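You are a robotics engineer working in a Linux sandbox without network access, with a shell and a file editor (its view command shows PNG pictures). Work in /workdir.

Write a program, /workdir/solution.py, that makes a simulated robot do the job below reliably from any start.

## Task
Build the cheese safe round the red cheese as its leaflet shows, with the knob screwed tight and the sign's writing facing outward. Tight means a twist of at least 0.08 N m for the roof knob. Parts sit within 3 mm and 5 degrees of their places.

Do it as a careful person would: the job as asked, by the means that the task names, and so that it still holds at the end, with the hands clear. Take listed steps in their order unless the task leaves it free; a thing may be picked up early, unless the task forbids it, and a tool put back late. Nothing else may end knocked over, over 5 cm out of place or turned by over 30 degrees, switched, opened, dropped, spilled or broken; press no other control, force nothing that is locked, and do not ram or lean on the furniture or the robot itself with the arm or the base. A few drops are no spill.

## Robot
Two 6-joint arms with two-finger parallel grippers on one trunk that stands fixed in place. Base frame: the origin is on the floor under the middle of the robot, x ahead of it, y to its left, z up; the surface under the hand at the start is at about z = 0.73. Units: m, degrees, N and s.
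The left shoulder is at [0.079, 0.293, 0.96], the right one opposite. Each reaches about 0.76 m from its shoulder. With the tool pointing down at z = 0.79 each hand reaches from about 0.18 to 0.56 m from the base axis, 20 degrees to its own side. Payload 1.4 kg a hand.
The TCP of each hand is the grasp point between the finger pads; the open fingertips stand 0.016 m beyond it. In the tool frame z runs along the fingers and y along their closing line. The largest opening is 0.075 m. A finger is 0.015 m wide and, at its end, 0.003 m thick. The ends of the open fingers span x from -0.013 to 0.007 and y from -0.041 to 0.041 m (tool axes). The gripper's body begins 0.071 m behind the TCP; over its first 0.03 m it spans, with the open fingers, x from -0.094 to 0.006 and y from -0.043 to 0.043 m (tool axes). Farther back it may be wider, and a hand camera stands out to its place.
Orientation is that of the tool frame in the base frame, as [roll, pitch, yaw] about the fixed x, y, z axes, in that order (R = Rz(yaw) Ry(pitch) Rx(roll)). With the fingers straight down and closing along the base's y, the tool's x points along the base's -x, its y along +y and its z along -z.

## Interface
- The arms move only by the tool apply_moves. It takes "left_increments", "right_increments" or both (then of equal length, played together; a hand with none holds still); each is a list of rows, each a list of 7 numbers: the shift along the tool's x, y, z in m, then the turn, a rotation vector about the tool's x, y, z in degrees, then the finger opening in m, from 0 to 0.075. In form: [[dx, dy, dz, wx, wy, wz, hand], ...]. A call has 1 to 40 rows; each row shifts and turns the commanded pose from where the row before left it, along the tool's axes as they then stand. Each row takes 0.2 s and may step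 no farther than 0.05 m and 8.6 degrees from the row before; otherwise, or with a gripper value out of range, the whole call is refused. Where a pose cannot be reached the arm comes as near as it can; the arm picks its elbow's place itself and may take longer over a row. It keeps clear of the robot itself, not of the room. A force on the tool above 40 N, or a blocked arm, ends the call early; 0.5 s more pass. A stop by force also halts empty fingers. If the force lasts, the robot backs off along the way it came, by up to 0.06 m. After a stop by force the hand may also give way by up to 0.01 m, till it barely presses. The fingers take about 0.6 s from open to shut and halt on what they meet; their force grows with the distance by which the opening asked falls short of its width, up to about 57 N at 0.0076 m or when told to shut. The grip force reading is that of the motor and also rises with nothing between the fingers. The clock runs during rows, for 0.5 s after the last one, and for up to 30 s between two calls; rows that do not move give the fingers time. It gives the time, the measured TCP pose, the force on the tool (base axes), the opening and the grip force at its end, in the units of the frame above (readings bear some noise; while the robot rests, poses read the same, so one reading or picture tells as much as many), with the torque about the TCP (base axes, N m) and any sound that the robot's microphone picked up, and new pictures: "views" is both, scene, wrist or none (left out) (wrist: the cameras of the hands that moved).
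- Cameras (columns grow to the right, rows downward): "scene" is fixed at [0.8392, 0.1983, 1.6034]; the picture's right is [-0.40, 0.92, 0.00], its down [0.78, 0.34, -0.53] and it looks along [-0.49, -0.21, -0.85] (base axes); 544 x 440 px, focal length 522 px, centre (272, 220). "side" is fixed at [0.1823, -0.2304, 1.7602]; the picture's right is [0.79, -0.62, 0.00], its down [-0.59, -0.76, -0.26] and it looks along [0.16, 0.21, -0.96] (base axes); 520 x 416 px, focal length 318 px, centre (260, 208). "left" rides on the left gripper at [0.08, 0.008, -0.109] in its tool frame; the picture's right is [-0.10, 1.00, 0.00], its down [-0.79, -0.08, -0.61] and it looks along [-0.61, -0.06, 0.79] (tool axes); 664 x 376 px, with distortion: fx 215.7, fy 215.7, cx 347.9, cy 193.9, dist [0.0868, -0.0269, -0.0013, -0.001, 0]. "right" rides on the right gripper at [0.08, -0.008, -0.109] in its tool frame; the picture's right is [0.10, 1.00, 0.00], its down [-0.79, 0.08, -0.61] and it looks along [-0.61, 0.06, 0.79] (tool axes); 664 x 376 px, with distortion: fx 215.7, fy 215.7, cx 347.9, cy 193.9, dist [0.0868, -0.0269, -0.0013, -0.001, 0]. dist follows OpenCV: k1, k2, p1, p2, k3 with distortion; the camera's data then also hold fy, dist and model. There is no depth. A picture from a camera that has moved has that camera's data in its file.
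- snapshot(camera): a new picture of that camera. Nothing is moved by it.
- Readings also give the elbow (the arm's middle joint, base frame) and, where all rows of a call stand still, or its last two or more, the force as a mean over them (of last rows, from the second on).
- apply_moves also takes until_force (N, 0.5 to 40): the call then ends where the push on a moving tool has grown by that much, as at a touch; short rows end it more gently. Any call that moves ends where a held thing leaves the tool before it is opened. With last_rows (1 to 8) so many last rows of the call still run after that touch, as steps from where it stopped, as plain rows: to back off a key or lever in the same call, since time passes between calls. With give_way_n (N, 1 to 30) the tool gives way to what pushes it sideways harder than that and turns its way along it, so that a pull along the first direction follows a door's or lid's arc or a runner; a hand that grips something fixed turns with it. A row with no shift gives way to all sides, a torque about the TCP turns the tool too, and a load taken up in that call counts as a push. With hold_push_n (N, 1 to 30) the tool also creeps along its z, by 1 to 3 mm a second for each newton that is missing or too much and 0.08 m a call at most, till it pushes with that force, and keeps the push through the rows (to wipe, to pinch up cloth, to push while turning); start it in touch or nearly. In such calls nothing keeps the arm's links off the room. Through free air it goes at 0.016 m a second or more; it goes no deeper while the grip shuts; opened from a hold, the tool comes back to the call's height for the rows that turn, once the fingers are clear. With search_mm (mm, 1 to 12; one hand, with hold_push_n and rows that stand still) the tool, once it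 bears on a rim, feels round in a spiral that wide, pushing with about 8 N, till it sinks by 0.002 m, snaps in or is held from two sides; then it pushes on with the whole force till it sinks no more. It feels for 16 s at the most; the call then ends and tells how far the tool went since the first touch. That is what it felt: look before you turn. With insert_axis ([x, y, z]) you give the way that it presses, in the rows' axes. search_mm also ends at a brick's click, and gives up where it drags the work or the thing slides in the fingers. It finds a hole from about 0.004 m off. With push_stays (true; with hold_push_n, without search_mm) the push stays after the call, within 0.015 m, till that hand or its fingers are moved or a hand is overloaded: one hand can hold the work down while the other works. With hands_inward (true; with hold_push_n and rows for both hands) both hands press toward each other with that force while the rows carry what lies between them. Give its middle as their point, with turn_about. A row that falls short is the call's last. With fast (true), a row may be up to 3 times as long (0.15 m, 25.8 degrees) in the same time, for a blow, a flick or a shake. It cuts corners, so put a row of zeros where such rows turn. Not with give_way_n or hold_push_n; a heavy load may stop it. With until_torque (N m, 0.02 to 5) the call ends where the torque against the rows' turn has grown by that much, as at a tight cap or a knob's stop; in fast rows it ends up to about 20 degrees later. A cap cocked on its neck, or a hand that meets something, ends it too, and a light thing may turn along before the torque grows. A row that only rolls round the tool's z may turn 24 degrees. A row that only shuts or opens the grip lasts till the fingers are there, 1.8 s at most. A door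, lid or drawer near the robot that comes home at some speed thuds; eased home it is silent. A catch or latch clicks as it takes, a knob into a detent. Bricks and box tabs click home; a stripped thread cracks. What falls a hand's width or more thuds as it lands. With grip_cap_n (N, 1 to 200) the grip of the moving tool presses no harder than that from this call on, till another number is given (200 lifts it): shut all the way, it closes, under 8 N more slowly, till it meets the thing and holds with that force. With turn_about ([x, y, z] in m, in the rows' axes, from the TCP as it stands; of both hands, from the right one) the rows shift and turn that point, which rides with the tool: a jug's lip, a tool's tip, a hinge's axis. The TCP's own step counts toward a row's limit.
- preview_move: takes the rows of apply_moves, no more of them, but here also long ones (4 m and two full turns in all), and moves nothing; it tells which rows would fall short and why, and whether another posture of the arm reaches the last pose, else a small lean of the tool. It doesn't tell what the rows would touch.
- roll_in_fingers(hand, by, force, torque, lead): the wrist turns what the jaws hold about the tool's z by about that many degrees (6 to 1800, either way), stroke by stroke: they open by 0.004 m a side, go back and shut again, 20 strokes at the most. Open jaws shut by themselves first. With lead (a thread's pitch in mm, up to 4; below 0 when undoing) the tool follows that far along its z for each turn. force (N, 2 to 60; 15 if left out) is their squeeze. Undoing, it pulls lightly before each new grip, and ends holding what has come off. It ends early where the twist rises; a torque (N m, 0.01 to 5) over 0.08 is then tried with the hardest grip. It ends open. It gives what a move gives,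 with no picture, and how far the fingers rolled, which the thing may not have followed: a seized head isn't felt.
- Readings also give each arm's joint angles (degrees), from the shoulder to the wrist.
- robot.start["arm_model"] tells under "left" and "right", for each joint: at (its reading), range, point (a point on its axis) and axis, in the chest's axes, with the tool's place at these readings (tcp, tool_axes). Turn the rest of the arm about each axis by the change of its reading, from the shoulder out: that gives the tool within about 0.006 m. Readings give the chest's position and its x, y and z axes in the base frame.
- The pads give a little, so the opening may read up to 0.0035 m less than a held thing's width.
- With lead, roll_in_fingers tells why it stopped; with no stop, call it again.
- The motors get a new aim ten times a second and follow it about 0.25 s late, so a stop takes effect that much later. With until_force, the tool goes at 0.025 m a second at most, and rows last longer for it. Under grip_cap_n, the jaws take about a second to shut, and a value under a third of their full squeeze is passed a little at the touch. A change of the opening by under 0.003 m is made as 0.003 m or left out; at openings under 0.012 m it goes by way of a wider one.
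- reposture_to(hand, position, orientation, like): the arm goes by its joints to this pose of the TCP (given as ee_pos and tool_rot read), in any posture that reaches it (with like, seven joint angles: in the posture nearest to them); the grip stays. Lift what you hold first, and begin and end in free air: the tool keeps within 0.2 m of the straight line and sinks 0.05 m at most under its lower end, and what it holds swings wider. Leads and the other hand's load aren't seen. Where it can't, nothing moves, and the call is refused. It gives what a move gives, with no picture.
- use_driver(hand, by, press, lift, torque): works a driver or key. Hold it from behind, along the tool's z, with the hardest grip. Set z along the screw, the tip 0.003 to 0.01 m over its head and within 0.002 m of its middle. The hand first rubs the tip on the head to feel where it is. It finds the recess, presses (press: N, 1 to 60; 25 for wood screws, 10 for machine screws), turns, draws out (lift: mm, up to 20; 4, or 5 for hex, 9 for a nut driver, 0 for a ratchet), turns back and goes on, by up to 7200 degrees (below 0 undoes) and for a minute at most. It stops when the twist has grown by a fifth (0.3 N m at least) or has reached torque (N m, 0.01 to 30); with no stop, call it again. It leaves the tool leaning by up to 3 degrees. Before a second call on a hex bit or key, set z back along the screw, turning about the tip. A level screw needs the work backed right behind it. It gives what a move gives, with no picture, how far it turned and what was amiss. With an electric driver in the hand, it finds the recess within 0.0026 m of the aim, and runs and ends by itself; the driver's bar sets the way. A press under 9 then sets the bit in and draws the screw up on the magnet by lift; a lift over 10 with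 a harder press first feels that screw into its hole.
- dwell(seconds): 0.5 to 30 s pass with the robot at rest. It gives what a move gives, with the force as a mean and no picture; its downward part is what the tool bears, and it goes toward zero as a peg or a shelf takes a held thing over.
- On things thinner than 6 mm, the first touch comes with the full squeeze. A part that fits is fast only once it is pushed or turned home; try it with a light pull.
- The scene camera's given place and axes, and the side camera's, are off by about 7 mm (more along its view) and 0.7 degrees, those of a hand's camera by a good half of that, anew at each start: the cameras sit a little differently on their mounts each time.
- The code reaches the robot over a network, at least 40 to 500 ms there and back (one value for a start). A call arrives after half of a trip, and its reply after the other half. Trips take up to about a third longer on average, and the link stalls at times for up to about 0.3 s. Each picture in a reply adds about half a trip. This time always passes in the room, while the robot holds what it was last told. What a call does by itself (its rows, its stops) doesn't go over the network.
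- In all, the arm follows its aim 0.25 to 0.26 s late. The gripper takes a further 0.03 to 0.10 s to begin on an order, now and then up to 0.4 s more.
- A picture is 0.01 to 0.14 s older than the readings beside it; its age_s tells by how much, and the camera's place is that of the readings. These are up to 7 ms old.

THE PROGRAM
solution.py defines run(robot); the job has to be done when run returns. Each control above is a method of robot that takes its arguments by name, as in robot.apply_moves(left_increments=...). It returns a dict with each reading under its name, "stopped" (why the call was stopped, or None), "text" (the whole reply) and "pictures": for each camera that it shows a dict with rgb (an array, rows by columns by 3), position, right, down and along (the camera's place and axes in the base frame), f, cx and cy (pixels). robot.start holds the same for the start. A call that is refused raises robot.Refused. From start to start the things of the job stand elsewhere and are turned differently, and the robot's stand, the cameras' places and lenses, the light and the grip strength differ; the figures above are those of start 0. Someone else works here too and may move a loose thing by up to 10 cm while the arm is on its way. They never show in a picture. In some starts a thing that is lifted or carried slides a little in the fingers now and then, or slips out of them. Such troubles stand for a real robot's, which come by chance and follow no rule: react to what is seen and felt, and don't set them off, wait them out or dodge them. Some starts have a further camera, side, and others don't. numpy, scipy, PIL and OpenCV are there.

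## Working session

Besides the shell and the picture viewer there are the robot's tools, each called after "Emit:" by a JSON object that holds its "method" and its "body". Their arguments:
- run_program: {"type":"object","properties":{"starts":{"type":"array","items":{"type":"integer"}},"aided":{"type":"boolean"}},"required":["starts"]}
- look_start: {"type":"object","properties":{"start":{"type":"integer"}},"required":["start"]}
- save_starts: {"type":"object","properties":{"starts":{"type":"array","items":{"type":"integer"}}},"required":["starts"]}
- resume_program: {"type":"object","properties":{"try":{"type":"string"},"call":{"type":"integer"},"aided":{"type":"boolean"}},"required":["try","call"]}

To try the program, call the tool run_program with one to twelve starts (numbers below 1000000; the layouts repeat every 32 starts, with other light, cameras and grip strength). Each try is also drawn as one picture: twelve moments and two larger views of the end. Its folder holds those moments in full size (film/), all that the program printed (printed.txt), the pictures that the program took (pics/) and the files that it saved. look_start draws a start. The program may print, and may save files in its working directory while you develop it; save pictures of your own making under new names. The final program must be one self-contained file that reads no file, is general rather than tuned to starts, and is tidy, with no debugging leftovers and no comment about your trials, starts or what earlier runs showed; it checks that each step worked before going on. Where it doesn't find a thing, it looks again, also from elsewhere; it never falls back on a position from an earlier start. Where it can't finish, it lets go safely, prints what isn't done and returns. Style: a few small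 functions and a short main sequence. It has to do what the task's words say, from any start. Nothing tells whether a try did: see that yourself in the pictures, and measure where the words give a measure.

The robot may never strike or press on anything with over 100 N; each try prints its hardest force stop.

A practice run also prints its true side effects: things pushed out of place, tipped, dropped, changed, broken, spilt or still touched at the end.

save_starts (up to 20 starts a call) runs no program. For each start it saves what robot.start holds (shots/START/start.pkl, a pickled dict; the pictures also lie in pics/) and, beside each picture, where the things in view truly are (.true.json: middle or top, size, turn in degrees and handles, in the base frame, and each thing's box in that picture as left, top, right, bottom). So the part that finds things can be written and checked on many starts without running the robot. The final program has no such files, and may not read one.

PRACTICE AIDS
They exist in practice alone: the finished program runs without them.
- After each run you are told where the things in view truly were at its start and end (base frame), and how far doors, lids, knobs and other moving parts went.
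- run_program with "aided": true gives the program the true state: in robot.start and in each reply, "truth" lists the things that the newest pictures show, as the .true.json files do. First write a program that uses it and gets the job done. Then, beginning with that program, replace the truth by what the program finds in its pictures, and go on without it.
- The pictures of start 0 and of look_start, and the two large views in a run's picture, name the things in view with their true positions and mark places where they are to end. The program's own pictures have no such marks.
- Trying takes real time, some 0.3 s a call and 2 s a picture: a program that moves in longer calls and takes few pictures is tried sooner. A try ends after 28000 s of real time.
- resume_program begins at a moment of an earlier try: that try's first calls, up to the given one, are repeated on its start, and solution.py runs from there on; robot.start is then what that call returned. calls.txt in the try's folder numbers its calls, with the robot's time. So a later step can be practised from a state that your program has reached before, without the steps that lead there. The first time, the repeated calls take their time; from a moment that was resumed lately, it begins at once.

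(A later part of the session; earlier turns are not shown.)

```bash
cd /workdir && cat src/c_vision.py src/d_arm.py
```

```text
# ---------------------------------------------------------------- pictures

def tint(rgb):
    """Redness, yellowness and brightness, as logarithms."""
    red, green, blue = np.moveaxis(np.log(rgb + 12), -1, 0)
    return np.stack([red - green, green - blue, (red + green + blue) / 3], -1)


class View:
    """A hand camera's picture, with the camera's pose in the board frame."""

    def __init__(self, picture, camera):
        self.rgb, self.camera = np.asarray(picture['rgb'], np.float32), camera
        self.f, self.lens = picture['f'], picture['dist']
        self.centre = np.array([picture['cx'], picture['cy']]) - .4

    def project(self, points):
        x, y = np.moveaxis(points[..., :2] / np.maximum(points[..., 2:], .1), -1, 0)
        k1, k2, p1, p2 = self.lens[:4]
        r = np.minimum(x * x + y * y, 3)
        gain = 1 + k1 * r + k2 * r * r + 2 * p1 * y + 2 * p2 * x
        return np.stack([x * gain + p2 * r, y * gain + p1 * r], -1) * self.f + self.centre

    def pixels(self, points):
        return self.project(apply(inv(self.camera), points))

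    def rays(self, pixels):
        ways = np.concatenate([(pixels - self.centre) / self.f, np.ones_like(pixels[..., :1])], -1)
        for _ in range(8):
            ways[..., :2] += (pixels - self.project(ways)) / self.f * .9
        return unit(ways) @ self.camera[:3, :3].T

    def shows(self, pixels):
        size = np.array(self.rgb.shape[1::-1])
        return ((pixels > 3) & (pixels < size - 4)).all(-1) & (norm(pixels - self.centre, axis=-1) < 1.6 * self.f)


def sample(image, pixels):
    return cv2.remap(image, pixels.astype(np.float32), None, cv2.INTER_LINEAR, borderMode=cv2.BORDER_REPLICATE)


def edge_points(view, solids, T, spacing):
    """Points and directions, in the board frame, along the outlines and creases that face the camera."""
    eye = apply(inv(T), view.camera[:3, 3])
    ends = []
    for solid in solids:
        a, b, f, g = solid.edges.T
        front = solid.normals @ eye > solid.offsets
        seen = (front[f] != front[g]) | (front[f] & solid.creased & ((solid.normals[f] * solid.normals[g]).sum(1) < .6))
        ends.append(np.hstack([solid.corners[a[seen]], solid.corners[b[seen]]]))
    a, b = np.hsplit(np.vstack(ends), 2)
    lengths = np.minimum(norm(b - a, axis=1) / norm((a + b) / 2 - eye, axis=1) * view.f / spacing, 60)
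    marks = np.arange(.5, lengths.sum())
    i = np.searchsorted(np.cumsum(lengths), marks)
    share = (np.cumsum(lengths)[i] - marks) / lengths[i]
    return apply(T, a[i] + share[:, None] * (b - a)[i]), unit(b - a)[i] @ T[:3, :3].T


class Edges:
    """The clearly visible edge points of the tracked shapes, and the picture's edges across each of them."""

    def __init__(self, view, tracked, others, spacing):
        points, ways = map(np.vstack, zip(*[edge_points(view, *shape, spacing) for shape in tracked]))
        keep = view.shows(view.pixels(points))
        points, ways = points[keep], ways[keep]
        pixels, eye = view.pixels(points), view.camera[:3, 3]
        along, far = view.pixels(points + ways * .1) - pixels, norm(points - eye, axis=1)
        across = unit(along) @ [[0, 1], [-1, 0]]
        probes = pixels + np.array([-2.2, -.4, .4, 2.2])[:, None, None] * across
        depth, which, normal, colour = [a.reshape(4, len(points), *a.shape[1:])
                                        for a in cast(tracked + others, eye, view.rays(probes.reshape(-1, 2)))]
        steps = norm(np.diff(tint(colour), axis=0), axis=-1)
        same = (abs(np.diff(normal, axis=0)).sum(-1) < .6) & (abs(np.diff(colour, axis=0)).sum(-1) < 25)
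        same |= steps < .2 * steps[1]
        grazing = 1 / np.clip(3 * abs((normal[1:3] * unit(points - eye)).sum(-1)), .4, 1)
        own = (abs(depth[1:3] - far) < 4 * grazing) & (which[1:3] < len(tracked))
        bare = (depth.min(0) > .93 * far) & (depth[1:3] > far - 3 * grazing).all(0)
        keep = same[0] & ~same[1] & same[2] & own.any(0) & bare & (norm(along, axis=1) > .025 * view.f / far)
        self.view, self.points, self.pixels, self.across = view, points[keep], pixels[keep], across[keep]
        self.contrast = (tint(colour[3]) - tint(colour[0]))[keep]
        self.slack = ([.1, .14, .35] + .35 * abs(self.contrast) + .08 * abs(self.contrast[:, :1])) \
            * np.where((which >= 0).all(0)[keep, None], 1, [3, 3, 2.5])

    def shifts(self, move):
        return ((self.view.pixels(apply(move, self.points)) - self.pixels) * self.across).sum(1)

    def scan(self, reach):
        """Where brightness or colour steps lie within reach (pixels), and how like the expected step each one is."""
        offsets = np.arange(-reach - 3, reach + 3.1, .5)
        line = self.pixels[:, None] + offsets[:, None] * self.across[:, None]
        along = (self.across @ [[0, 1], [-1, 0]])[:, None]
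        rgb = gaussian_filter1d(sum(sample(self.view.rgb, line + k * along) for k in (-1, 0, 1)) / 3, 1.2, axis=1)
        contrast = tint(rgb[:, 9:-1]) - tint(rgb[:, 1:-9])
        like = np.exp(-.5 * (((contrast - self.contrast[:, None]) / self.slack[:, None]) ** 2).sum(-1))
        steep = norm(rgb[:, 5:-3] - rgb[:, 3:-5], axis=-1)
        before, here, after = steep[:, :-2], steep[:, 1:-1], steep[:, 2:]
        peak = np.clip(.25 * (before - after) / np.minimum(before - 2 * here + after, -1e-6), -.5, .5)
        score = (here >= before) * (here > after) * like * here ** 2 / (here ** 2 + 36) * self.view.shows(line[:, 5:-5])
        return offsets[5:-5] + .12 * np.sign(contrast[..., 2]) + peak, score


def nearest_edges(found, score, expected, width):
    """For each point, how far the likeliest edge lies from where it is expected, and its weight."""
    weights = score * np.exp(-.5 * ((found - expected[:, None]) / width) ** 2)
    best = np.arange(len(weights)), weights.argmax(1)
    return found[best] - expected, weights[best]


def likeliest_step(J, score, reach):
    """The step, in standard deviations, at which most points meet a likely edge."""
    def merit(steps, stage):
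        width = max(reach / 5 * .7 ** stage, .8)
        soft = np.minimum(gaussian_filter1d(score, 2 * width, axis=1, mode='constant') * 5 * width, 1)
        columns = np.clip(np.rint((steps @ J.T + reach + .5) * 2).astype(int), 0, soft.shape[1] - 1)
        return soft[np.arange(len(J)), columns].mean(1) - .003 * (steps ** 2).sum(1)
    return best_of(merit, J.shape[1], 5, 1200)


def best_of(score, size, stages, count):
    """Maximises score(steps, stage) by drawing ever closer round the best steps."""
    draw = np.random.default_rng(0)
    best, middle, shape = np.zeros(size), np.zeros(size), np.eye(size)
    for stage in range(stages):
        steps = np.vstack([best, middle + draw.standard_normal((count, size)) @ shape.T])
        top = steps[np.argsort(-score(steps, stage))[:40]]
        best, middle = top[0], (top[0] + top.mean(0)) / 2
        shape = np.linalg.cholesky(np.atleast_2d(np.cov(top.T)) * 1.4 + 1e-6 * np.eye(size))
    return best


class Fit:
    """Moves the tracked shapes, by a twist in the given frame, till their edges lie on those in the pictures.

    doubt is the twist's covariance, or its six standard deviations. Gives the twist, the move in the
    board frame, the information that the pictures hold on the twist, the count of edge points, their mean
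    match (0 to 1) and its sum, the support.
    """

    def __init__(self, views, tracked, others, frame, doubt, spacing=4):
        root = np.diag(doubt) if np.ndim(doubt) == 1 else np.linalg.cholesky(doubt)
        back = inv(frame)
        x, self.match, self.count, self.information = np.zeros(6), 0, 0, np.zeros((6, 6))

        def move(x):
            return frame @ twist(root @ x) @ back
        for stage, widths in enumerate(((3, 2.5, 2), (2, 1.5, 1.2, 1), (1, 1, 1))):
            shapes, undo = [(solids, move(x) @ T) for solids, T in tracked], inv(move(x))
            edges = [e for e in (Edges(view, shapes, others, spacing) for view in views) if len(e.points) >= 10]
            if not edges:
                self.match = 0
                break
            J = slope(lambda y: np.concatenate([e.shifts(move(y) @ undo) for e in edges]), x, [1e-3] * 6)
            reach = int(np.clip(2.5 * np.percentile(norm(J, axis=1), 80), 4, (30, 6, 4)[stage]))
            found, score = map(np.vstack, zip(*[e.scan(reach) for e in edges]))
            step = likeliest_step(J, score, reach) if stage == 0 and reach > 4 else np.zeros(6)
            for width in widths:
                miss, weights = nearest_edges(found, score, J @ step, width)
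                self.match, self.count = np.minimum(weights / .4, 1).mean(), len(weights)
                weights = 2 * weights / (1 + (2 * miss / width) ** 2)
                H = J.T @ (weights[:, None] * J)
                step = step + np.linalg.solve(H + np.eye(6), J.T @ (weights * miss) - x - step)
            x = x + step
            self.information = inv(root).T @ H @ inv(root)
        self.twist, self.move, self.support = root @ x, move(x), self.match * self.count

# ---------------------------------------------------------------- arms

class Arm:
    """One arm with a running estimate of its errors: where the board lies from its foot (6), the offsets
    of its joints (6), their play (6), their sag under gravity (6) and the camera's seat on the hand (6)."""

    BOARD, OFFSET, PLAY, SAG, SEAT = [slice(k, k + 6) for k in range(0, 30, 6)]
    STIFFNESS = np.array([80, 80, 80, 10, 10, 10]) * 1000
    BORNE = np.triu(np.tile([0, 12.7, 9.8, 4.4, 3.9, 7.4], (6, 1)))
    PLAY_SIZE = np.radians([.12, .08, .08, .12, .12, .2])
    BALLS, RADII = np.array([[90, 0, -121], [-40, 0, -180], [-32, 0, -48]]), np.array([32, 48, 76])
    TRUNK = np.array([[143, 822, 26], [128, 900, 100]])  # front, middle height and half height of its beam and chest

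    def __init__(self, robot, side):
        self.robot, self.side, self.held = robot, side, None
        self.sign = 1 if side == 'left' else -1
        model, used = robot.start['arm_model'][side], [0, 1, 3, 4, 5, 6]
        chest = np.array(robot.start['chest position']) * 1000
        self.zero, self.limits = np.radians(model['at'])[used], np.radians(model['range'])[used]
        self.limits[2, 0] = np.radians(23)
        self.axes, self.pivots = unit(np.array(model['axis'])[used]), np.array(model['point'])[used] * 1000 + chest
        spins = np.cross(np.eye(3), self.axes[:, None])
        self.screws = np.pad(np.concatenate([spins, -spins @ self.pivots[..., None]], 2), ((0, 0), (0, 1), (0, 0)))
        self.home = pose(Rotation.from_matrix(np.transpose(model['tool_axes'])).as_matrix(),
                         np.array(model['tcp']) * 1000 + chest)
        along = unit(np.array([-.6091, -.0597 * self.sign, .7909]))
        down = unit(np.cross(along, [-.0985 * self.sign, .995, 0]))
        self.mount = pose(np.c_[np.cross(down, along), down, along], [80.1, 8 * self.sign, -109.2])
        self.board = self.site = at(500, -30, 730)
        self.errors = np.zeros(30)
        self.errors[self.SAG] = np.radians([0, .06, .1, .4, .2, 0])
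        offsets, sags = np.radians([[1, 1.5, 1.5, 2.5, 2, 3.5], [.001, .03, .05, .2, .15, .001]])
        self.doubt = np.diag(np.r_[spread([60, 80, 6], [1, 1, 5]), offsets, self.PLAY_SIZE, sags,
                                   spread([2.5, 2.5, 5], .25)] ** 2)
        self.q = self.zero
        self.take(robot.start)
        self.command, self.in_step, self.opening = self.reading, True, 75

    def take(self, reply):
        """Takes in a reply's readings; the play is forgotten as the joints move."""
        self.reply, side = reply, self.side
        self.reading = pose(Rotation.from_euler('xyz', reply[side + '_tool_rot'], degrees=True).as_matrix(),
                            np.array(reply[side + '_ee_pos']) * 1000)
        self.width = reply[side + '_grip_width'] * 1000
        q = self.settle(self.chain, self.reading, np.radians(reply[side + '_joint angles'])[[0, 1, 3, 4, 5, 6]])
        kept = np.ones(30)
        kept[self.PLAY] = .9 * np.exp(-abs(q - self.q) / .2)
        self.errors, self.doubt, self.q = self.errors * kept, self.doubt * np.outer(kept, kept), q
        self.doubt[self.PLAY, self.PLAY] += np.diag((1 - kept[self.PLAY] ** 2) * self.PLAY_SIZE ** 2)
        if self.held:
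            self.held.pose = self.tool() @ self.held.grip

    def chain(self, q):
        """The tool's pose at these joint angles, its Jacobian and the joints' places."""
        angles = (q - self.zero)[:, None, None]
        turns = np.eye(4) + np.sin(angles) * self.screws + (1 - np.cos(angles)) * self.screws @ self.screws
        links = np.array(list(accumulate(turns, np.matmul)))
        axes, pivots = (links[:, :3, :3] @ np.stack([self.axes, self.pivots], -1)).transpose(2, 0, 1)
        T, pivots = links[-1] @ self.home, pivots + links[:, :3, 3]
        return T, np.hstack([cross(axes, T[:3, 3] - pivots), axes]).T, pivots

    def true_chain(self, q, errors=None):
        """As chain, with the errors put in and in the board frame."""
        e = self.errors if errors is None else errors
        T, J, p = self.chain(q)
        middles = np.array([p[0], (p[1] + p[2]) / 2, (p[2] + p[3]) / 2, p[3], p[4], p[5] + 40 * T[:3, 2]])
        levers = (self.BORNE[..., None] * (middles - p[:, None])).sum(1)
        torque = (cross(levers, DOWN / 1000) * J[3:].T).sum(1)
        T, J, p = self.chain(q + e[self.OFFSET] + e[self.PLAY] + e[self.SAG] * torque)
        back = inv(self.board @ twist(e[self.BOARD]))
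        return back @ T, (back[:3, :3] @ J.reshape(2, 3, 6)).reshape(6, 6), apply(back, p)

    def settle(self, chain, goal, q):
        """Joint angles near q at which chain gives the goal."""
        scale = spread(1, 300 * 57.3)
        for _ in range(30):
            T, J, _ = chain(q)
            miss, J = gap(T, goal) * scale, J * scale[:, None]
            if abs(miss).max() < .01:
                return q
            step = np.linalg.solve(J.T @ J + 4 * np.eye(6), J.T @ miss)
            q = q + step * min(1, .4 / abs(step).max())
        raise Failed('the %s arm cannot reach' % self.side)

    def margin(self, q):
        """The least of the joints' margins (degrees) and of the room (mm) between the hand and the trunk."""
        (x, _, z), (front, middle, half) = apply(self.chain(q)[0], self.BALLS).T, self.TRUNK.T[..., None]
        room = np.hypot(np.maximum(x - front, 0), np.maximum(abs(z - middle) - half, 0)) - self.RADII
        return min(np.degrees(np.minimum(q - self.limits[:, 0], self.limits[:, 1] - q).min()), room.min())

    def joints_for(self, goal, margin=0):
        """Joint angles that truly put the tool at the goal, with this margin to spare."""
        to = (self.board @ goal)[:2, 3] - self.pivots[0, :2]
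        bearing = -self.sign * np.arctan2(to[1], to[0])
        q = self.settle(self.true_chain, goal, np.r_[bearing, np.radians([35, 80, 45, 90, 0])])
        if self.margin(q) <= margin:
            raise Failed('the %s arm is at its limits' % self.side)
        return q

    def ease(self, goal):
        """The margin at the goal, both as the joints read and as they truly stand; below 0 if out of reach."""
        try:
            read = self.joints_for(goal)
            return min(self.margin(read), self.margin(self.settle(self.chain, self.site @ goal, read)))
        except Failed:
            return -1

    def within_reach(self, goal, margin=2):
        """The goal, leaned, turned and drawn toward the shoulder as far as needed to reach it, or None."""
        out = unit((goal[:3, 3] - self.shoulder()) * [1, 1, 0])
        way = gap(goal, aim(goal[:3, 3] - 90 * out, np.degrees(np.arctan2(out[1], out[0])), 60))
        eased = (nudged(goal, way * k / 16) for k in range(17))
        return next((T for T in eased if self.ease(T) > margin), None)

    def board_place(self):
        """Where the board lies in the robot's frame, as this arm tells it."""
        probe = aim((490, 200 * self.sign, 780), -25 * self.sign)
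        q = self.settle(self.chain, probe, np.radians([25, 35, 80, 45, 90, 0]))
        return self.chain(q)[0][:3, 3] - self.true_chain(q)[0][:3, 3]

    def shoulder(self):
        return self.true_chain(self.q)[2][1]

    def tool(self):
        return self.true_chain(self.q)[0]

    def camera(self, errors=None):
        e = self.errors if errors is None else errors
        return self.true_chain(self.q, e)[0] @ self.mount @ twist(e[self.SEAT])

    def aimed(self):
        """Where the command would truly put the tool."""
        q = self.settle(self.chain, self.command, self.q)
        return self.true_chain(q - self.bend(q))[0]

    def bend(self, q, force=(0, 0, 0), point=(0, 0, 0)):
        """How far the soft joints must be commanded beyond q to bear the load and to push so at that point."""
        T, J, _ = self.true_chain(q)
        wrench = np.r_[force, np.cross(point - T[:3, 3], force)]
        if self.held:
            lifting = [0, 0, self.held.weight]
            wrench = wrench + np.r_[lifting, np.cross(T[:3, :3] @ self.held.grip[:3, 3], lifting)]
        return J.T @ wrench / self.STIFFNESS

    def shape(self):
        return hand_shape(round(self.width, 1)), self.tool()

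    def expect(self, place):
        """How a twist of place(errors) depends on the errors, and that twist's covariance."""
        back = inv(place(self.errors))
        J = slope(lambda e: untwist(back @ place(e)), self.errors, [1e-5] * 30)
        return J, J @ self.doubt @ J.T

    def learn(self, place, seen, information):
        """Kalman step: place(errors) was seen to be this pose."""
        errors, noise = self.errors, inv(information + np.diag(spread(300, 90) ** -2)) + np.diag(spread(.1, .03) ** 2)
        for _ in range(3):
            J = slope(lambda e: untwist(inv(seen) @ place(e)), errors, [1e-5] * 30)
            gain = self.doubt @ J.T @ inv(J @ self.doubt @ J.T + noise)
            errors = self.errors + gain @ (J @ (errors - self.errors) - untwist(inv(seen) @ place(errors)))
        doubt = self.doubt - gain @ J @ self.doubt
        self.errors, self.doubt = errors, (doubt + doubt.T) / 2
        if self.held:
            self.held.pose = self.tool() @ self.held.grip

    def picture(self):
        self.play([self.command], views='wrist')
        return View(self.reply['pictures'][self.side], self.camera())

    def seat_camera(self, view):
        """Finds from the fingers' outline how the camera sits on the hand."""
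        def seat(errors):
            return self.mount @ twist(errors[self.SEAT])
        view.camera = self.camera()
        fit = Fit([view], [self.shape()], [], view.camera, self.expect(seat)[1] + np.diag(spread(.5, .05) ** 2), 3)
        if fit.match > .35:
            self.learn(seat, seat(self.errors) @ inv(twist(fit.twist)), fit.information / 4)
        view.camera = self.camera()

    def play(self, commands, **options):
        """Runs through commanded poses, 0.2 s each."""
        commands = [T for start, end in zip([self.command] + commands, commands) for T in line(start, end, 45, 8.3)]
        for first in range(0, len(commands), 40):
            rows, command = [], self.command
            for T in commands[first:first + 40]:
                step = untwist(inv(command) @ T)
                shift, turn = step[:3].round(1), np.degrees(step[3:]).round(2)
                rows.append([*(shift / 1000).tolist(), *turn.tolist(), float(self.opening) / 1000])
                command = command @ twist(np.r_[shift, np.radians(turn)])
            try:
                reply = self.robot.apply_moves(**{self.side + '_increments': rows}, **options)
            except self.robot.Refused as refusal:
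                raise Failed(refusal) from refusal
            self.command = command
            self.take(reply)
            stop = self.reply['stopped'] or 'out of reach' in self.reply['text'] and 'the %s arm fell short' % self.side
            if stop:
                self.command, self.in_step = self.reading, False
            if self.held and self.width < self.held.width / 2:
                raise Failed('the %s slipped from the fingers' % self.held.name)
            if stop:
                raise Stopped(stop)

    def ways(self, start, goal):
        """Lists of poses from start to goal: direct, then ever higher, then with the fingers drawn back first."""
        def climb(T, back, height):
            T = T @ at(z=-back)
            rises = np.arange(height - T[2, 3], 10, -30)[::-1]
            return [T] * (back > 0) + [self.within_reach(raised(T, rise)) for rise in rises]
        yield [goal]
        for back, height in product((0, 14, 8), range(100, 310, 30)):
            up, down = climb(start, back, height), climb(goal, back, height)
            if up or down:
                way = up + up[-1:] + down[-1:] + down[::-1]
                yield [T for T in way if T is not None and self.ease(T) > 0] + [goal]

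    def route(self, goals, pace):
        """Commanded poses from goal to goal, evenly in the joints, about pace mm apart."""
        commands, q = [], self.settle(self.chain, self.command, self.q)
        for goal in goals:
            end = self.joints_for(goal)
            end = end + self.bend(end)
            way = gap(self.chain(q)[0], self.chain(end)[0])
            turn = np.degrees(max(norm(way[3:]), abs(end - q).max()))
            count = int(max(norm(way[:3]) / pace, turn / min(6, pace / 2))) + 1
            commands += [self.chain(q + (end - q) * k / count)[0] for k in range(1, count + 1)]
            q = end
        return commands

    def move(self, *goals, pace=25, **options):
        self.play(self.route(goals, pace), **options)

    def slide(self, goal, pace=8, **options):
        """Moves in a straight line."""
        start = self.aimed()
        way = gap(start, goal)
        count = int(norm(way[:3]) / 15) + 1
        self.move(*[nudged(start, way * k / count) for k in range(1, count + 1)], pace=pace, **options)

    def fingers(self, opening, **options):
        self.opening = opening
        self.play([self.command] * 3, **options)

    def shake_out(self, command):
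        """Commands that swing ever less round this one, which frees the joints from their friction."""
        q = self.settle(self.chain, command, self.q)
        return [self.chain(q + np.radians([.6, .9, .6, -.7, .8, .8]) * (-.8) ** k)[0] for k in range(8)] + [command]

    def steady(self):
        """Comes to rest in free air, which also tells where the robot's command lies, as is needed after a stop."""
        self.play(self.shake_out(self.command))
        miss = gap(self.command, self.chain(self.q + self.bend(self.q))[0])
        self.command, self.in_step = nudged(self.command, miss * (.2 if self.in_step else 1)), True

    def correct(self, goal):
        """Takes out, in free air, what is left between the tool and the goal."""
        aim_at = nudged(self.aimed(), gap(self.tool(), goal))
        self.play(self.shake_out(self.route([aim_at], 25)[-1]))

    def pressing(self, goal, force=(0, 0, 0), point=(0, 0, 0)):
        """The command under which the tool stays at the goal while it pushes with this force at that point."""
        q = self.joints_for(goal, -2)
        return self.chain(np.clip(q + self.bend(q, force, point), *(self.limits + np.radians([1, -1])).T))[0]


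def line(start, end, pace, turn=None):
    """Poses from start (left out) to end, at most pace mm and turn degrees apart."""
    way = gap(start, end)
    count = int(max(norm(way[:3]) / pace, np.degrees(norm(way[3:])) / (turn or pace / 2.5))) + 1
    return [nudged(start, way * k / count) for k in range(1, count + 1)]
```

```bash
cd /workdir && cat src/e_bench.py
```

```text
# ---------------------------------------------------------------- looking

class Bench:
    """The arms, and what is known of the things on the table."""

    def __init__(self, robot):
        self.left, self.right = self.arms = Arm(robot, 'left'), Arm(robot, 'right')
        self.board, self.base = Part('board', BENCH, at()), Part('base', BASE, at())
        self.posts = [Part('post', POST, at(70, y, 28, yaw), .3, sunk=15) for y, yaw in POST_RACK]
        self.screens = [Part('screen', SCREEN, at(-32 - 46 * k, 252, 13), .2, sunk=17) for k in range(4)]
        self.roof = Part('roof', ROOF, at(30, -218, 21.4), 1.8)
        self.sign = Part('sign', SIGN, at(-175, 117, 12), .3, sunk=10, beside=(0, 7))
        self.dish = Part('dish', DISH, weight=.6, wobble=3, slack=2.4)
        self.cheese = Part('cheese', CHEESE, weight=1, squeeze=4.5, wobble=8)
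        self.knob = Part('knob', KNOB, weight=.1, squeeze=20, rests=[at(), tipped(69)])
        self.parts = [self.board, self.base, self.dish, self.cheese, *self.posts, *self.screens,
                      self.roof, self.knob, self.sign]
        self.safe = [self.base]

    def other(self, arm):
        return self.right if arm is self.left else self.left

    def nearest(self, part):
        """The arms, that with the nearer shoulder first."""
        return sorted(self.arms, key=lambda arm: norm(arm.shoulder() - part.pose[:3, 3]))

    def shapes(self, test=lambda part: True):
        return [(part.solids, part.pose) for part in self.parts if part.pose is not None and test(part)]

    def hands(self):
        return [arm.shape() for arm in self.arms]

    def all_but(self, *parts):
        return self.hands() + self.shapes(lambda p: p not in parts)

    def look(self, arm, view=None):
        """Takes a picture and finds the camera's true pose in it from the landmarks."""
        view = view or arm.picture()
        marks, others = self.shapes(lambda p: p.landmark), self.shapes(lambda p: not p.landmark) + self.hands()
        doubt = arm.expect(arm.camera)[1] + np.diag(spread(.7, .2) ** 2)
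        fit = Fit([view], marks, others, view.camera, doubt * 2)
        if fit.match < .68:
            wider = Fit([view], marks, others, view.camera, doubt * 12)
            if wider.match > max(fit.match + .08, .55) and wider.count > .8 * fit.count:
                fit, arm.doubt = wider, arm.doubt * 2
        view.located = fit.match > .3 and fit.count > 60
        if view.located:
            arm.learn(arm.camera, view.camera @ inv(twist(fit.twist)), fit.information)
            self.left.site = self.right.site = at(*(self.left.board_place() + self.right.board_place()) / 2)
        view.camera = arm.camera()
        return view

    def find_board(self, arm):
        """Roughly, by its green; then by its edges. Tells whether it was found."""
        view = arm.picture()
        arm.seat_camera(view)
        colour = tint(cv2.blur(view.rgb, (3, 3)))
        green = np.where((colour[..., 0] < -.06) & (colour[..., 1] > .08), 1, -1).astype(np.float32)
        grid = np.mgrid[:len(green):4, :green.shape[1]:4][::-1].transpose(1, 2, 0).astype(float)
        hidden = cast(self.hands(), view.camera[:3, 3], view.rays(grid.reshape(-1, 2)))[1].reshape(grid.shape[:2]) >= 0
        green *= cv2.resize((~hidden & view.shows(grid)).astype(np.float32), green.shape[::-1])
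        spots = np.mgrid[-255:165:12, -380:400:12, 10:11].reshape(3, -1).T
        seen = cast(self.shapes(), view.camera[:3, 3], unit(spots - view.camera[:3, 3]))[3]
        expected = np.where(seen[:, 1] > seen[:, 0], 1, -.6)
        local, root = apply(inv(view.camera), spots), np.linalg.cholesky(arm.expect(arm.camera)[1])

        def score(steps, stage):
            twists = steps @ root.T
            points = (local - twists[:, None, :3]) @ Rotation.from_rotvec(twists[:, 3:]).as_matrix()
            soft = cv2.GaussianBlur(green, (0, 0), 1 + 10 * .7 ** stage)
            values = cv2.remap(soft, view.project(points).astype(np.float32), None, cv2.INTER_LINEAR)
            return (values * expected).mean(1) - .001 * (steps ** 2).sum(1)
        view.camera = view.camera @ twist(root @ best_of(score, 6, 12, 500))
        hand = arm.shape()[0], view.camera @ inv(arm.camera()) @ arm.tool()
        fit = Fit([view], self.shapes(), [hand], at(-50, 0, BOARD_TOP), spread(5, 1.5))
        if fit.match > .42 and fit.count > 200:
            arm.learn(arm.camera, inv(fit.move) @ view.camera, np.diag(spread(1.5, .3) ** -2))
            view.camera = arm.camera()
            return self.look(arm, view).located
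        return False

    def patches(self, view, part):
        """The likeliest places on the table where the picture shows the part's colour, each with its strength."""
        height = BOARD_TOP + .6 * np.ptp(part.corners, axis=0).min()
        spots = np.mgrid[-260:140:3, -480:480:3, 0:1][..., 0].transpose(1, 2, 0) + [0, 0, height]
        pixels, eye, own = view.pixels(spots), view.camera[:3, 3], tint(part.solids[0].colour)
        hits = cast(self.all_but(part), eye, unit(spots.reshape(-1, 3) - eye))
        _, which, _, known = [a.reshape(*spots.shape[:2], -1) for a in hits]
        seen, colour = view.shows(pixels) & ~np.isin(which[..., 0], (0, 1)), tint(sample(view.rgb, pixels))
        board = colour[seen & (known == GREEN).all(-1)]
        if len(board) < 100:
            return
        miss = (colour - np.median(board, 0) - .85 * (own - tint(np.array(GREEN)))) / [.05 + .2 * own[0], .06, .4]
        like = np.exp(-.5 * (miss ** 2).sum(-1)) * seen * (norm((tint(known) - own)[..., :2], axis=-1) > .1)
        size = max(solid.radius for solid in part.solids) / 6
        blobs = cv2.GaussianBlur(like, (0, 0), size) - cv2.GaussianBlur(like, (0, 0), 3 * size)
        for _ in range(3):
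            k = np.unravel_index(blobs.argmax(), blobs.shape)
            if blobs[k] > .15:
                yield spots[k], blobs[k]
            blobs[norm(spots - spots[k], axis=-1) < 12 * size] = 0

    def supports(self, part, x, y):
        """The heights of what lies under this place or just beside it, the hollow dish apart."""
        scene = self.shapes(lambda p: p not in (part, self.dish))
        drops = [cast(scene, np.array([x + d, y + d, 500]), DOWN[None])[0][0] for d in (-12, 12)]
        return {round(500 - min(drop, 500)) for drop in drops}

    def guesses(self, view, part):
        """Poses in which the part may lie where the picture shows its colour, each with a bonus."""
        turns = [at(yaw=yaw) @ rest for rest in part.rests for yaw in range(0, 360 if tilt(rest) else 1, 30)]
        for spot, strength in self.patches(view, part):
            for z in self.supports(part, *spot[:2]):
                for turn in turns:
                    yield part.resting(turn, *spot[:2], z), strength - .04 * (tilt(turn) > 0)

    def search(self, view, part, hints):
        """Searches the picture for a part, at these poses and wherever its colour shows. Tells whether it was found."""
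        best, most, others = None, .8, self.all_but(part)
        doubt = spread([7, 7, .4 * part.wobble], [part.wobble, part.wobble, 12])
        guesses = list(self.guesses(view, part))
        hinted = [(T, max([.3] + [bonus + .03 for guess, bonus in guesses if norm(gap(guess, T)[:2]) < 30]))
                  for T in hints]
        for guess, bonus in hinted + guesses:
            fit = Fit([view], [(part.solids, guess)], others, at(*apply(guess, part.middle)), doubt, 2)
            merit = fit.support / (fit.count + 12) + bonus
            if merit > most:
                best, most = fit.move @ guess, merit
        part.pose = best
        log('search', part.name, 'merit %.2f' % most, best is not None and (best[:3, 3], tilt(best), off(part)))
        return best is not None

    def refit(self, views, parts, doubt, least=.3, shifts=((0, 0),), points=0):
        """Fits parts that move as one to pictures, from each of these shifts on. Gives the best fit, or None."""
        frame = at(*apply(parts[0].pose, parts[0].middle))
        fits = [(Fit(views, [(p.solids, T @ p.pose) for p in parts], self.all_but(*parts), T @ frame, doubt, 2.5), T)
                for T in (at(*shift) for shift in shifts)]
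        fit, T = max(fits, key=lambda pair: pair[0].support)
        if fit.match < least or fit.count < points:
            return None
        for part in parts:
            part.pose = fit.move @ T @ part.pose
        return fit

    def sees(self, view, part):
        """Tells whether the part is still about where it was, and notes where exactly."""
        loose = spread([1.5, 1.5, .5] + np.array([.3, .3, .35]) * part.wobble, [part.wobble, part.wobble, 5])
        doubt = spread([1, 1, .3], .5) if part.landmark else loose
        return self.refit([view], [part], doubt, .45) is not None

    def follow(self, views, arm):
        """Fits what the arm holds to pictures, also where it has slid down or turned in the fingers."""
        part, tool = arm.held, arm.tool()
        upright, sinking, turning = at(*tool[:3, 3]), spread([.8, .8, 2.5], .6), spread([3, .7, 3], [.7, 5, 1])
        guesses = [(drop, upright, sinking) for drop in (0, 5, 11, 18)] + [(drop, tool, turning) for drop in (0, 8)]
        best, found = None, None
        for drop, frame, doubt in guesses:
            guess = raised(part.pose, -drop)
            fit = Fit(views, [(part.solids, guess)], self.all_but(part), frame, doubt, 2.5)
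            if best is None or (fit.match > max(best.match + .02, .55) and fit.support > 1.05 * best.support):
                best, found = fit, fit.move @ guess
        if best.match > .4 and best.count > 30:
            part.pose, part.grip = found, inv(tool) @ found
        return best.match

    def watch(self, arm):
        """Brings the safe's pose up to date. Gives both hands' pictures, this one's first, and whether it shows."""
        own = self.look(arm)
        seen = self.refit([own], self.safe, flat(.8, .4))
        side = self.look(self.other(arm))
        safe = self.shapes(lambda p: p in self.safe)
        fit = Fit([side], safe, self.all_but(*self.safe), self.base.pose, spread(1, .3), 2.5)
        side.camera = inv(fit.move) @ side.camera
        return [own, side] if fit.match > .3 else [own], max(fit.match, seen.match if seen else 0) > .38

    def room(self, arm, tool, opening=None, but=()):
        """How clear the hand, with what it holds, would be of the things on the table."""
        ours = [(hand_shape(round(arm.width if opening is None else opening)), tool)]
        if arm.held:
            ours.append((arm.held.solids, tool @ arm.held.grip))
        return clearance(ours, self.shapes(lambda p: p is not arm.held and p not in but))

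    def rooms(self, arm, q):
        """The tool's place over the table, and its room from the things, the other hand and the arm's limits."""
        tool, opening = arm.true_chain(q)[0], round(arm.width if arm.held else arm.opening)
        apart = clearance([(hand_shape(opening), tool)], [self.other(arm).shape()], 65) - 40
        return tool[:2, 3], np.array([self.room(arm, tool, opening), apart, 25 if arm.margin(q) > -1 else -25])

    def spare(self, arm, commands, ends, floor):
        """The least room along the commands beyond what is needed, which grows with the distance from the ends."""
        q, least = arm.q, 0
        for A, B in zip([arm.command] + commands, commands):
            for command in line(A, B, 12):
                q = arm.settle(arm.chain, command, q)
                place, room = self.rooms(arm, q)
                needed = np.min([there - 2.5 + .3 * norm(place - end) for end, there in ends], 0).clip(max=[18, 0, 0])
                least = min(least, (room - needed).min(), 0 if (room > needed.clip(max=4)).all() else floor)
                if least <= floor:
                    return least
        return least

    def travel(self, arm, goal):
        """Goes to the goal by the first way that is well clear of the things, the other hand and the trunk."""
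        if goal is None:
            raise Failed('the %s arm cannot reach' % arm.side)
        end = arm.joints_for(goal)
        ends = [self.rooms(arm, q) for q in (arm.settle(arm.chain, arm.command, arm.q), end + arm.bend(end))]
        best, most = None, -14
        for way in arm.ways(arm.aimed(), goal):
            commands = arm.route(way, 32)
            spare = self.spare(arm, commands, ends, most)
            if spare > most:
                best, most = commands, spare
            if most >= 0:
                break
        log('travel', arm.side, 'spare %.1f' % most, best and len(best))
        if best is None:
            raise Failed('no clear way for the %s arm' % arm.side)
        arm.play(best)
```

```bash
cd /workdir && cat src/f_hands.py
```

```text
# ---------------------------------------------------------------- handling

SPIRAL = np.array([(np.cos(2.4 * k) * k ** .5, np.sin(2.4 * k) * k ** .5) for k in range(15)]) * 1.1
DEEP = 10
VIEWPOINTS = [(-190, -260), (-190, 130), (-190, -60), (-60, 190), (-60, -330), (-170, 300), (-40, -100), (-170, -400)]
ROUND = range(0, 360, 30)


def stand_by(bench, arm, *busy):
    """Puts the arm aside of the other hand and of these poses of it, where its camera sees the safe."""
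    x, y = bench.base.pose[:2, 3]
    aside = max(225, *[arm.sign * (T[1, 3] - y) + 215 for T in (bench.other(arm).tool(), *busy)])
    goal = arm.within_reach(aim((x - 40, y + arm.sign * aside, 160), -30 * arm.sign, 35), 8)
    if goal is None or norm(gap(arm.tool(), goal)[:3]) > 35:
        bench.travel(arm, goal)
    if arm.opening:
        arm.fingers(0)


def look_down(bench, arm, x, y):
    """A picture from above this place, or from as near as the arm comes."""
    goal = arm.within_reach(aim((x, y, 210), 0, 5), 8)
    if goal is not None:
        if norm(gap(bench.other(arm).tool(), goal)[:2]) < 220:
            stand_by(bench, bench.other(arm), goal)
        arm.opening = 75
        bench.travel(arm, goal)
    return bench.look(arm)


def views(bench, near):
    """Pictures from where the hands are, first from the one nearer to this pose, then from elsewhere."""
    yield from map(bench.look, sorted(bench.arms, key=lambda arm: norm(gap(arm.camera(), near)[:3])))
    for x, y in VIEWPOINTS:
        yield look_down(bench, bench.left if y > 0 else bench.right, x, y)


def locate(bench, part):
    """Finds a part where it was last seen, taken from or taken to, or anywhere else, and sees it from close by."""
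    last, hints = part.pose, [T for T in (part.pose, part.source, part.goal) if T is not None]
    if last is not None:
        x, y, _ = apply(last, part.middle)
        hints += [part.resting(pose(last[:3, :3]), x, y, z) for z in bench.supports(part, x, y)]
    part.pose, part.landmark = None, False
    for view in views(bench, hints[0] if hints else at(y=-100)):
        if bench.search(view, part, hints) and norm(gap(view.camera, part.pose)[:3]) > 370:
            bench.search(look_down(bench, bench.nearest(part)[0], *part.pose[:2, 3]), part, [part.pose])
        if part.pose is not None:
            return
    part.pose = last
    raise Failed('the %s is not found' % part.name)


def find_safe(bench):
    """Finds the safe again, wherever it may have been pushed."""
    shifts = sorted(((x, y) for x in range(-110, 111, 22) for y in range(-110, 111, 22)), key=norm)
    for part in bench.safe:
        part.landmark = False
    for view in views(bench, bench.base.pose):
        if any(bench.refit([view], bench.safe, flat(6, 4), .5, some, 200) for some in (shifts[:25], shifts[25:97])):
            break
    else:
        raise Failed('the base is not found')
    for part in bench.safe:
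        part.landmark = True
    log('base', show(gap(at(), bench.base.pose)), truth('base'))


def best_grip(bench, arms, part, grips, seats, opening, rise, margin=2):
    """The arm (rather the first), the tool pose in the part's frame and the seat that are easiest and most clear."""
    known = {}

    def merit(arm, T, rise):
        key = arm.side, rise, (T.round(2) + 0).tobytes()
        if key not in known:
            ease = min(arm.ease(T), arm.ease(raised(T, rise)))
            room = bench.room(arm, T, opening, [part]) if ease > margin else -1
            lean = 180 - tilt(T)
            known[key] = min(ease, 16, 4 * ease - 18) + 2 * min(room, 10) - .1 * lean if room > 1.5 else -99
        return known[key]

    def misses(arm, T):
        return sum(arm is other and norm(gap(tried, T) / spread(60, 20)) < 1 for other, tried in part.tried)
    best, least = None, -99
    for arm in arms:
        for grip in grips:
            here, penalty = merit(arm, part.pose @ grip, 40), 4 * misses(arm, part.pose @ grip)
            for seat in seats if here - penalty > least else ():
                there, turn = merit(arm, seat @ grip, rise), np.degrees(norm(gap(part.pose, seat)[3:]))
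                both = min(here, there) + .01 * (here + there) - 1e-3 * turn - penalty
                if both > least and there > -99:
                    best, least = (arm, grip, seat), both
        least += 8 * (best is not None)
    log('grip', part.name, *(best[0].side, best[1][:3, 3].round(), 'lean %.0f' % (180 - tilt(best[1])), 'head %.0f %.0f' % tuple(np.degrees(np.arctan2(-(T @ best[1])[0, 1], (T @ best[1])[1, 1])) for T in (part.pose, best[2])), 'merit %.0f' % (least - 8 * (len(arms) - list(arms).index(best[0])))) if best else ())
    if best is None:
        raise Awkward('no way to hold the ' + part.name)
    return best


def close_in(bench, arm, goal, within=1.2):
    """Brings the tool to the goal in free air, and checks it in a picture."""
    arm.slide(goal)
    arm.steady()
    view = bench.look(arm)
    if norm(gap(arm.tool(), goal)[:3]) > within:
        arm.correct(goal)
    return view


def pick(bench, arm, part, grip, width):
    """Grips the part, which is that wide, with the tool at this pose in its frame, and lifts it."""
    arm.opening = min(width + 20, 75)
    for _ in range(3):
        hover = raised(part.pose @ grip, 40)
        bench.travel(arm, hover)
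        if not bench.sees(bench.look(arm), part):
            part.landmark = False
            raise Failed('the %s is not where it was' % part.name)
        log('hover', part.name, show(gap(hover, raised(part.pose @ grip, 40))), off(part))
        if norm(gap(hover, part.pose @ grip)[:2]) < 5:
            break
    close_in(bench, arm, part.pose @ grip)
    arm.fingers(0, grip_cap_n=part.squeeze)
    log('gripped', part.name, arm.width)
    if not max(width - 4, 1) < arm.width < width + 4:
        part.landmark = False
        raise Failed('the fingers missed the ' + part.name)
    bench.look(arm)
    arm.held, part.landmark, part.source, part.width = part, False, part.pose, arm.width
    part.grip = inv(arm.tool()) @ part.pose
    arm.slide(raised(arm.aimed(), 35), pace=6)
    bench.follow([bench.look(arm)], arm)


def holding(arm, place, force=0):
    """The command that keeps the held part at this pose while it presses down with that force."""
    return arm.pressing(place @ inv(arm.held.grip), force * DOWN, place[:3, 3])


def sink(arm, mouth, above, below):
    """Lowers the held part from above this pose, step by step, till it stops. Gives how far under the pose that is."""
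    aimed, height, step = raised(mouth, above), np.inf, 10
    top = holding(arm, aimed)
    way, drift = line(arm.command, top, 8) + arm.shake_out(top), np.zeros(2)
    while step > .1:
        start, aimed = aimed, at(*-drift, -step) @ aimed
        arm.play(way + [holding(arm, T) for T in line(start, aimed, 2.6 + step / 5)])
        miss, level = gap(mouth, arm.held.pose), aimed[2, 3] - mouth[2, 3]
        before, height = height, miss[2]
        log('   step', show(miss), 'level %.0f' % level)
        if abs(before - height) < .4 * step and height - level > (6 if height < 2.5 else 11):
            break
        way, drift = [], .7 * miss[:2].clip(-3, 3) * (height > 1.5)
        step = min(5 + max(-height - 4, 0) / 2, level + below)
    log('sink', show(miss), 'level %.0f' % level, off(arm.held))
    return -height


def press(arm, place, stir=0):
    """Presses the held part toward this pose, stirring it by that much. Gives how far above the pose it stays."""
    low = raised(place, -3)
    end = holding(arm, low, 3)
    circle = [holding(arm, at(stir * np.cos(a), stir * np.sin(a)) @ low, 3) for a in np.arange(0, 7, 1.2) if stir]
    arm.play(line(arm.command, end, 4) + circle + [end])
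    log('press', show(gap(place, arm.held.pose)))
    return arm.held.pose[2, 3] - place[2, 3]


def feel_rim(arm, mouth):
    """Sets the held part down beside its hole, which tells how far it reaches down from the fingers."""
    sunk = sink(arm, mouth @ at(*arm.held.beside), 22, 26)
    arm.held.pose = raised(arm.held.pose, sunk)
    arm.held.grip = inv(arm.tool()) @ arm.held.pose
    log('rim %.1f' % sunk)


def try_seat(arm, home, depth):
    """Lowers the held part toward its home, with a stir unless loose posts guide it. Gives how far above it stays."""
    short = depth - sink(arm, raised(home, depth), 15, depth + 16)
    if depth < POST_LENGTH:
        short += press(arm, raised(home, short), 3)
        if 0 < short < depth - 4:
            short = press(arm, home)
    log('tried %.1f' % short, off(arm.held))
    return short


def set_down(arm, home):
    """Sets the held part down on a level place till it lands close to its home. Tells whether it did."""
    lead = np.zeros(2)
    for _ in range(5):
        sink(arm, at(*lead) @ home, 15, 7)
        miss = gap(home, arm.held.pose)[:2]
        log('tried %.1f' % norm(miss))
        if norm(miss) < .6 * arm.held.slack:
            return True
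        lead -= miss / 3
    return False


def try_round(bench, arm, host, seat, depth, offsets):
    """Looks, feels for the rim and tries these offsets from the seat. Tells whether the held part went home."""
    arm.play(line(arm.command, holding(arm, raised(host.pose @ seat, depth + 22)), 8))
    arm.steady()
    pictures, seen = bench.watch(arm)
    bench.follow(pictures, arm)
    if not seen and host is bench.base:
        raise Failed('the base is not where it was')
    if not depth:
        return set_down(arm, host.pose @ seat)
    if depth >= DEEP and host is bench.base:
        feel_rim(arm, raised(host.pose @ seat, depth))
    for x, y in offsets:
        short = try_seat(arm, host.pose @ at(x, y) @ seat, depth)
        if depth < DEEP and short > 3:
            bench.follow([bench.look(arm)], arm)
            short = gap(host.pose @ seat, arm.held.pose)[2]
            log('tried %.1f' % short, 'seen')
        if short < min(3, depth - 3):
            return True
        if short < depth - 6:
            break
    return False


def insert(bench, arm, host, seat, depth):
    """Puts the held part down into its seat, which is given in the host's frame and that deep."""
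    bench.travel(arm, raised(host.pose @ seat, depth + 23) @ inv(arm.held.grip))
    for offsets in np.split(SPIRAL, 3) * 2:
        with suppress(Stopped):
            if try_round(bench, arm, host, seat, depth, offsets):
                arm.play(line(arm.command, holding(arm, arm.held.pose, 1), 10))
                return
    raise Failed('the %s does not go in' % arm.held.name)


def lift(arm, *heights):
    """Raises the hand by the first of these heights that it reaches, or else as well as it can."""
    rises = [raised(arm.tool(), height) for height in heights]
    goal = next((T for T in rises if arm.ease(T) > 1), arm.within_reach(rises[-1]))
    if goal is not None:
        arm.slide(goal)


def let_go(arm):
    """Opens the fingers, at first only a little so as not to flick the part, and lifts the hand off."""
    arm.held = None
    for opening in arm.width + np.array([4, 21]):
        arm.fingers(min(opening, 75))
    lift(arm, 45, 35)


def check_seated(bench, arm, part, seat, depth):
    """Makes sure by pictures that the part is at its seat; it then counts as a piece of the safe."""
    pictures, _ = bench.watch(arm)
    doubt = spread(.6, .4) if depth >= DEEP else spread([1.5, 1.5, 3 if depth else .5], 1.5)
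    part.pose = bench.base.pose @ seat
    fit = bench.refit(pictures, [part], doubt, .3 if depth >= DEEP else .4)
    log('settled', part.name, fit and fit.match, show(gap(bench.base.pose @ seat, part.pose)), off(part))
    rise = apply(part.pose - bench.base.pose @ seat, part.corners)[:, 2]
    part.landmark = fit is not None and abs(rise).max() < 3 and norm(fit.twist[3:]) < np.radians(4.5)
    if not part.landmark or norm(fit.twist[:2]) > part.slack:
        raise Failed('the %s is not seated' % part.name)
    bench.safe.append(part)


def install(bench, part, arms, grips, width, seats, depth=0, host=None, margin=2):
    """Takes the part to the easiest of the seats, which are that deep and given in the frame of the base or host."""
    host = host or bench.base
    if not part.landmark:
        locate(bench, part)
    homes = [host.pose @ seat for seat in seats]
    arm, grip, home = best_grip(bench, arms, part, grips, homes, min(width + 20, 75), depth + 23, margin)
    seat, part.goal = inv(host.pose) @ home, home
    part.tried.append((arm, part.pose @ grip))
    stand_by(bench, bench.other(arm), part.pose @ grip, home @ grip)
    pick(bench, arm, part, grip, width)
    insert(bench, arm, host, seat, depth)
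    let_go(arm)
    if host is bench.base:
        check_seated(bench, arm, part, seat, depth)
    else:
        locate(bench, part)


def free_hands(bench):
    """After a mishap: puts back what a hand still holds, and lifts the hands off."""
    for arm in bench.arms:
        if arm.held:
            with suppress(Failed):
                arm.fingers(0)
                with suppress(Stopped):
                    lift(arm, 20)
                arm.steady()
                insert(bench, arm, bench.board, arm.held.source, arm.held.sunk)
        with suppress(Failed):
            let_go(arm)
            arm.steady()
```

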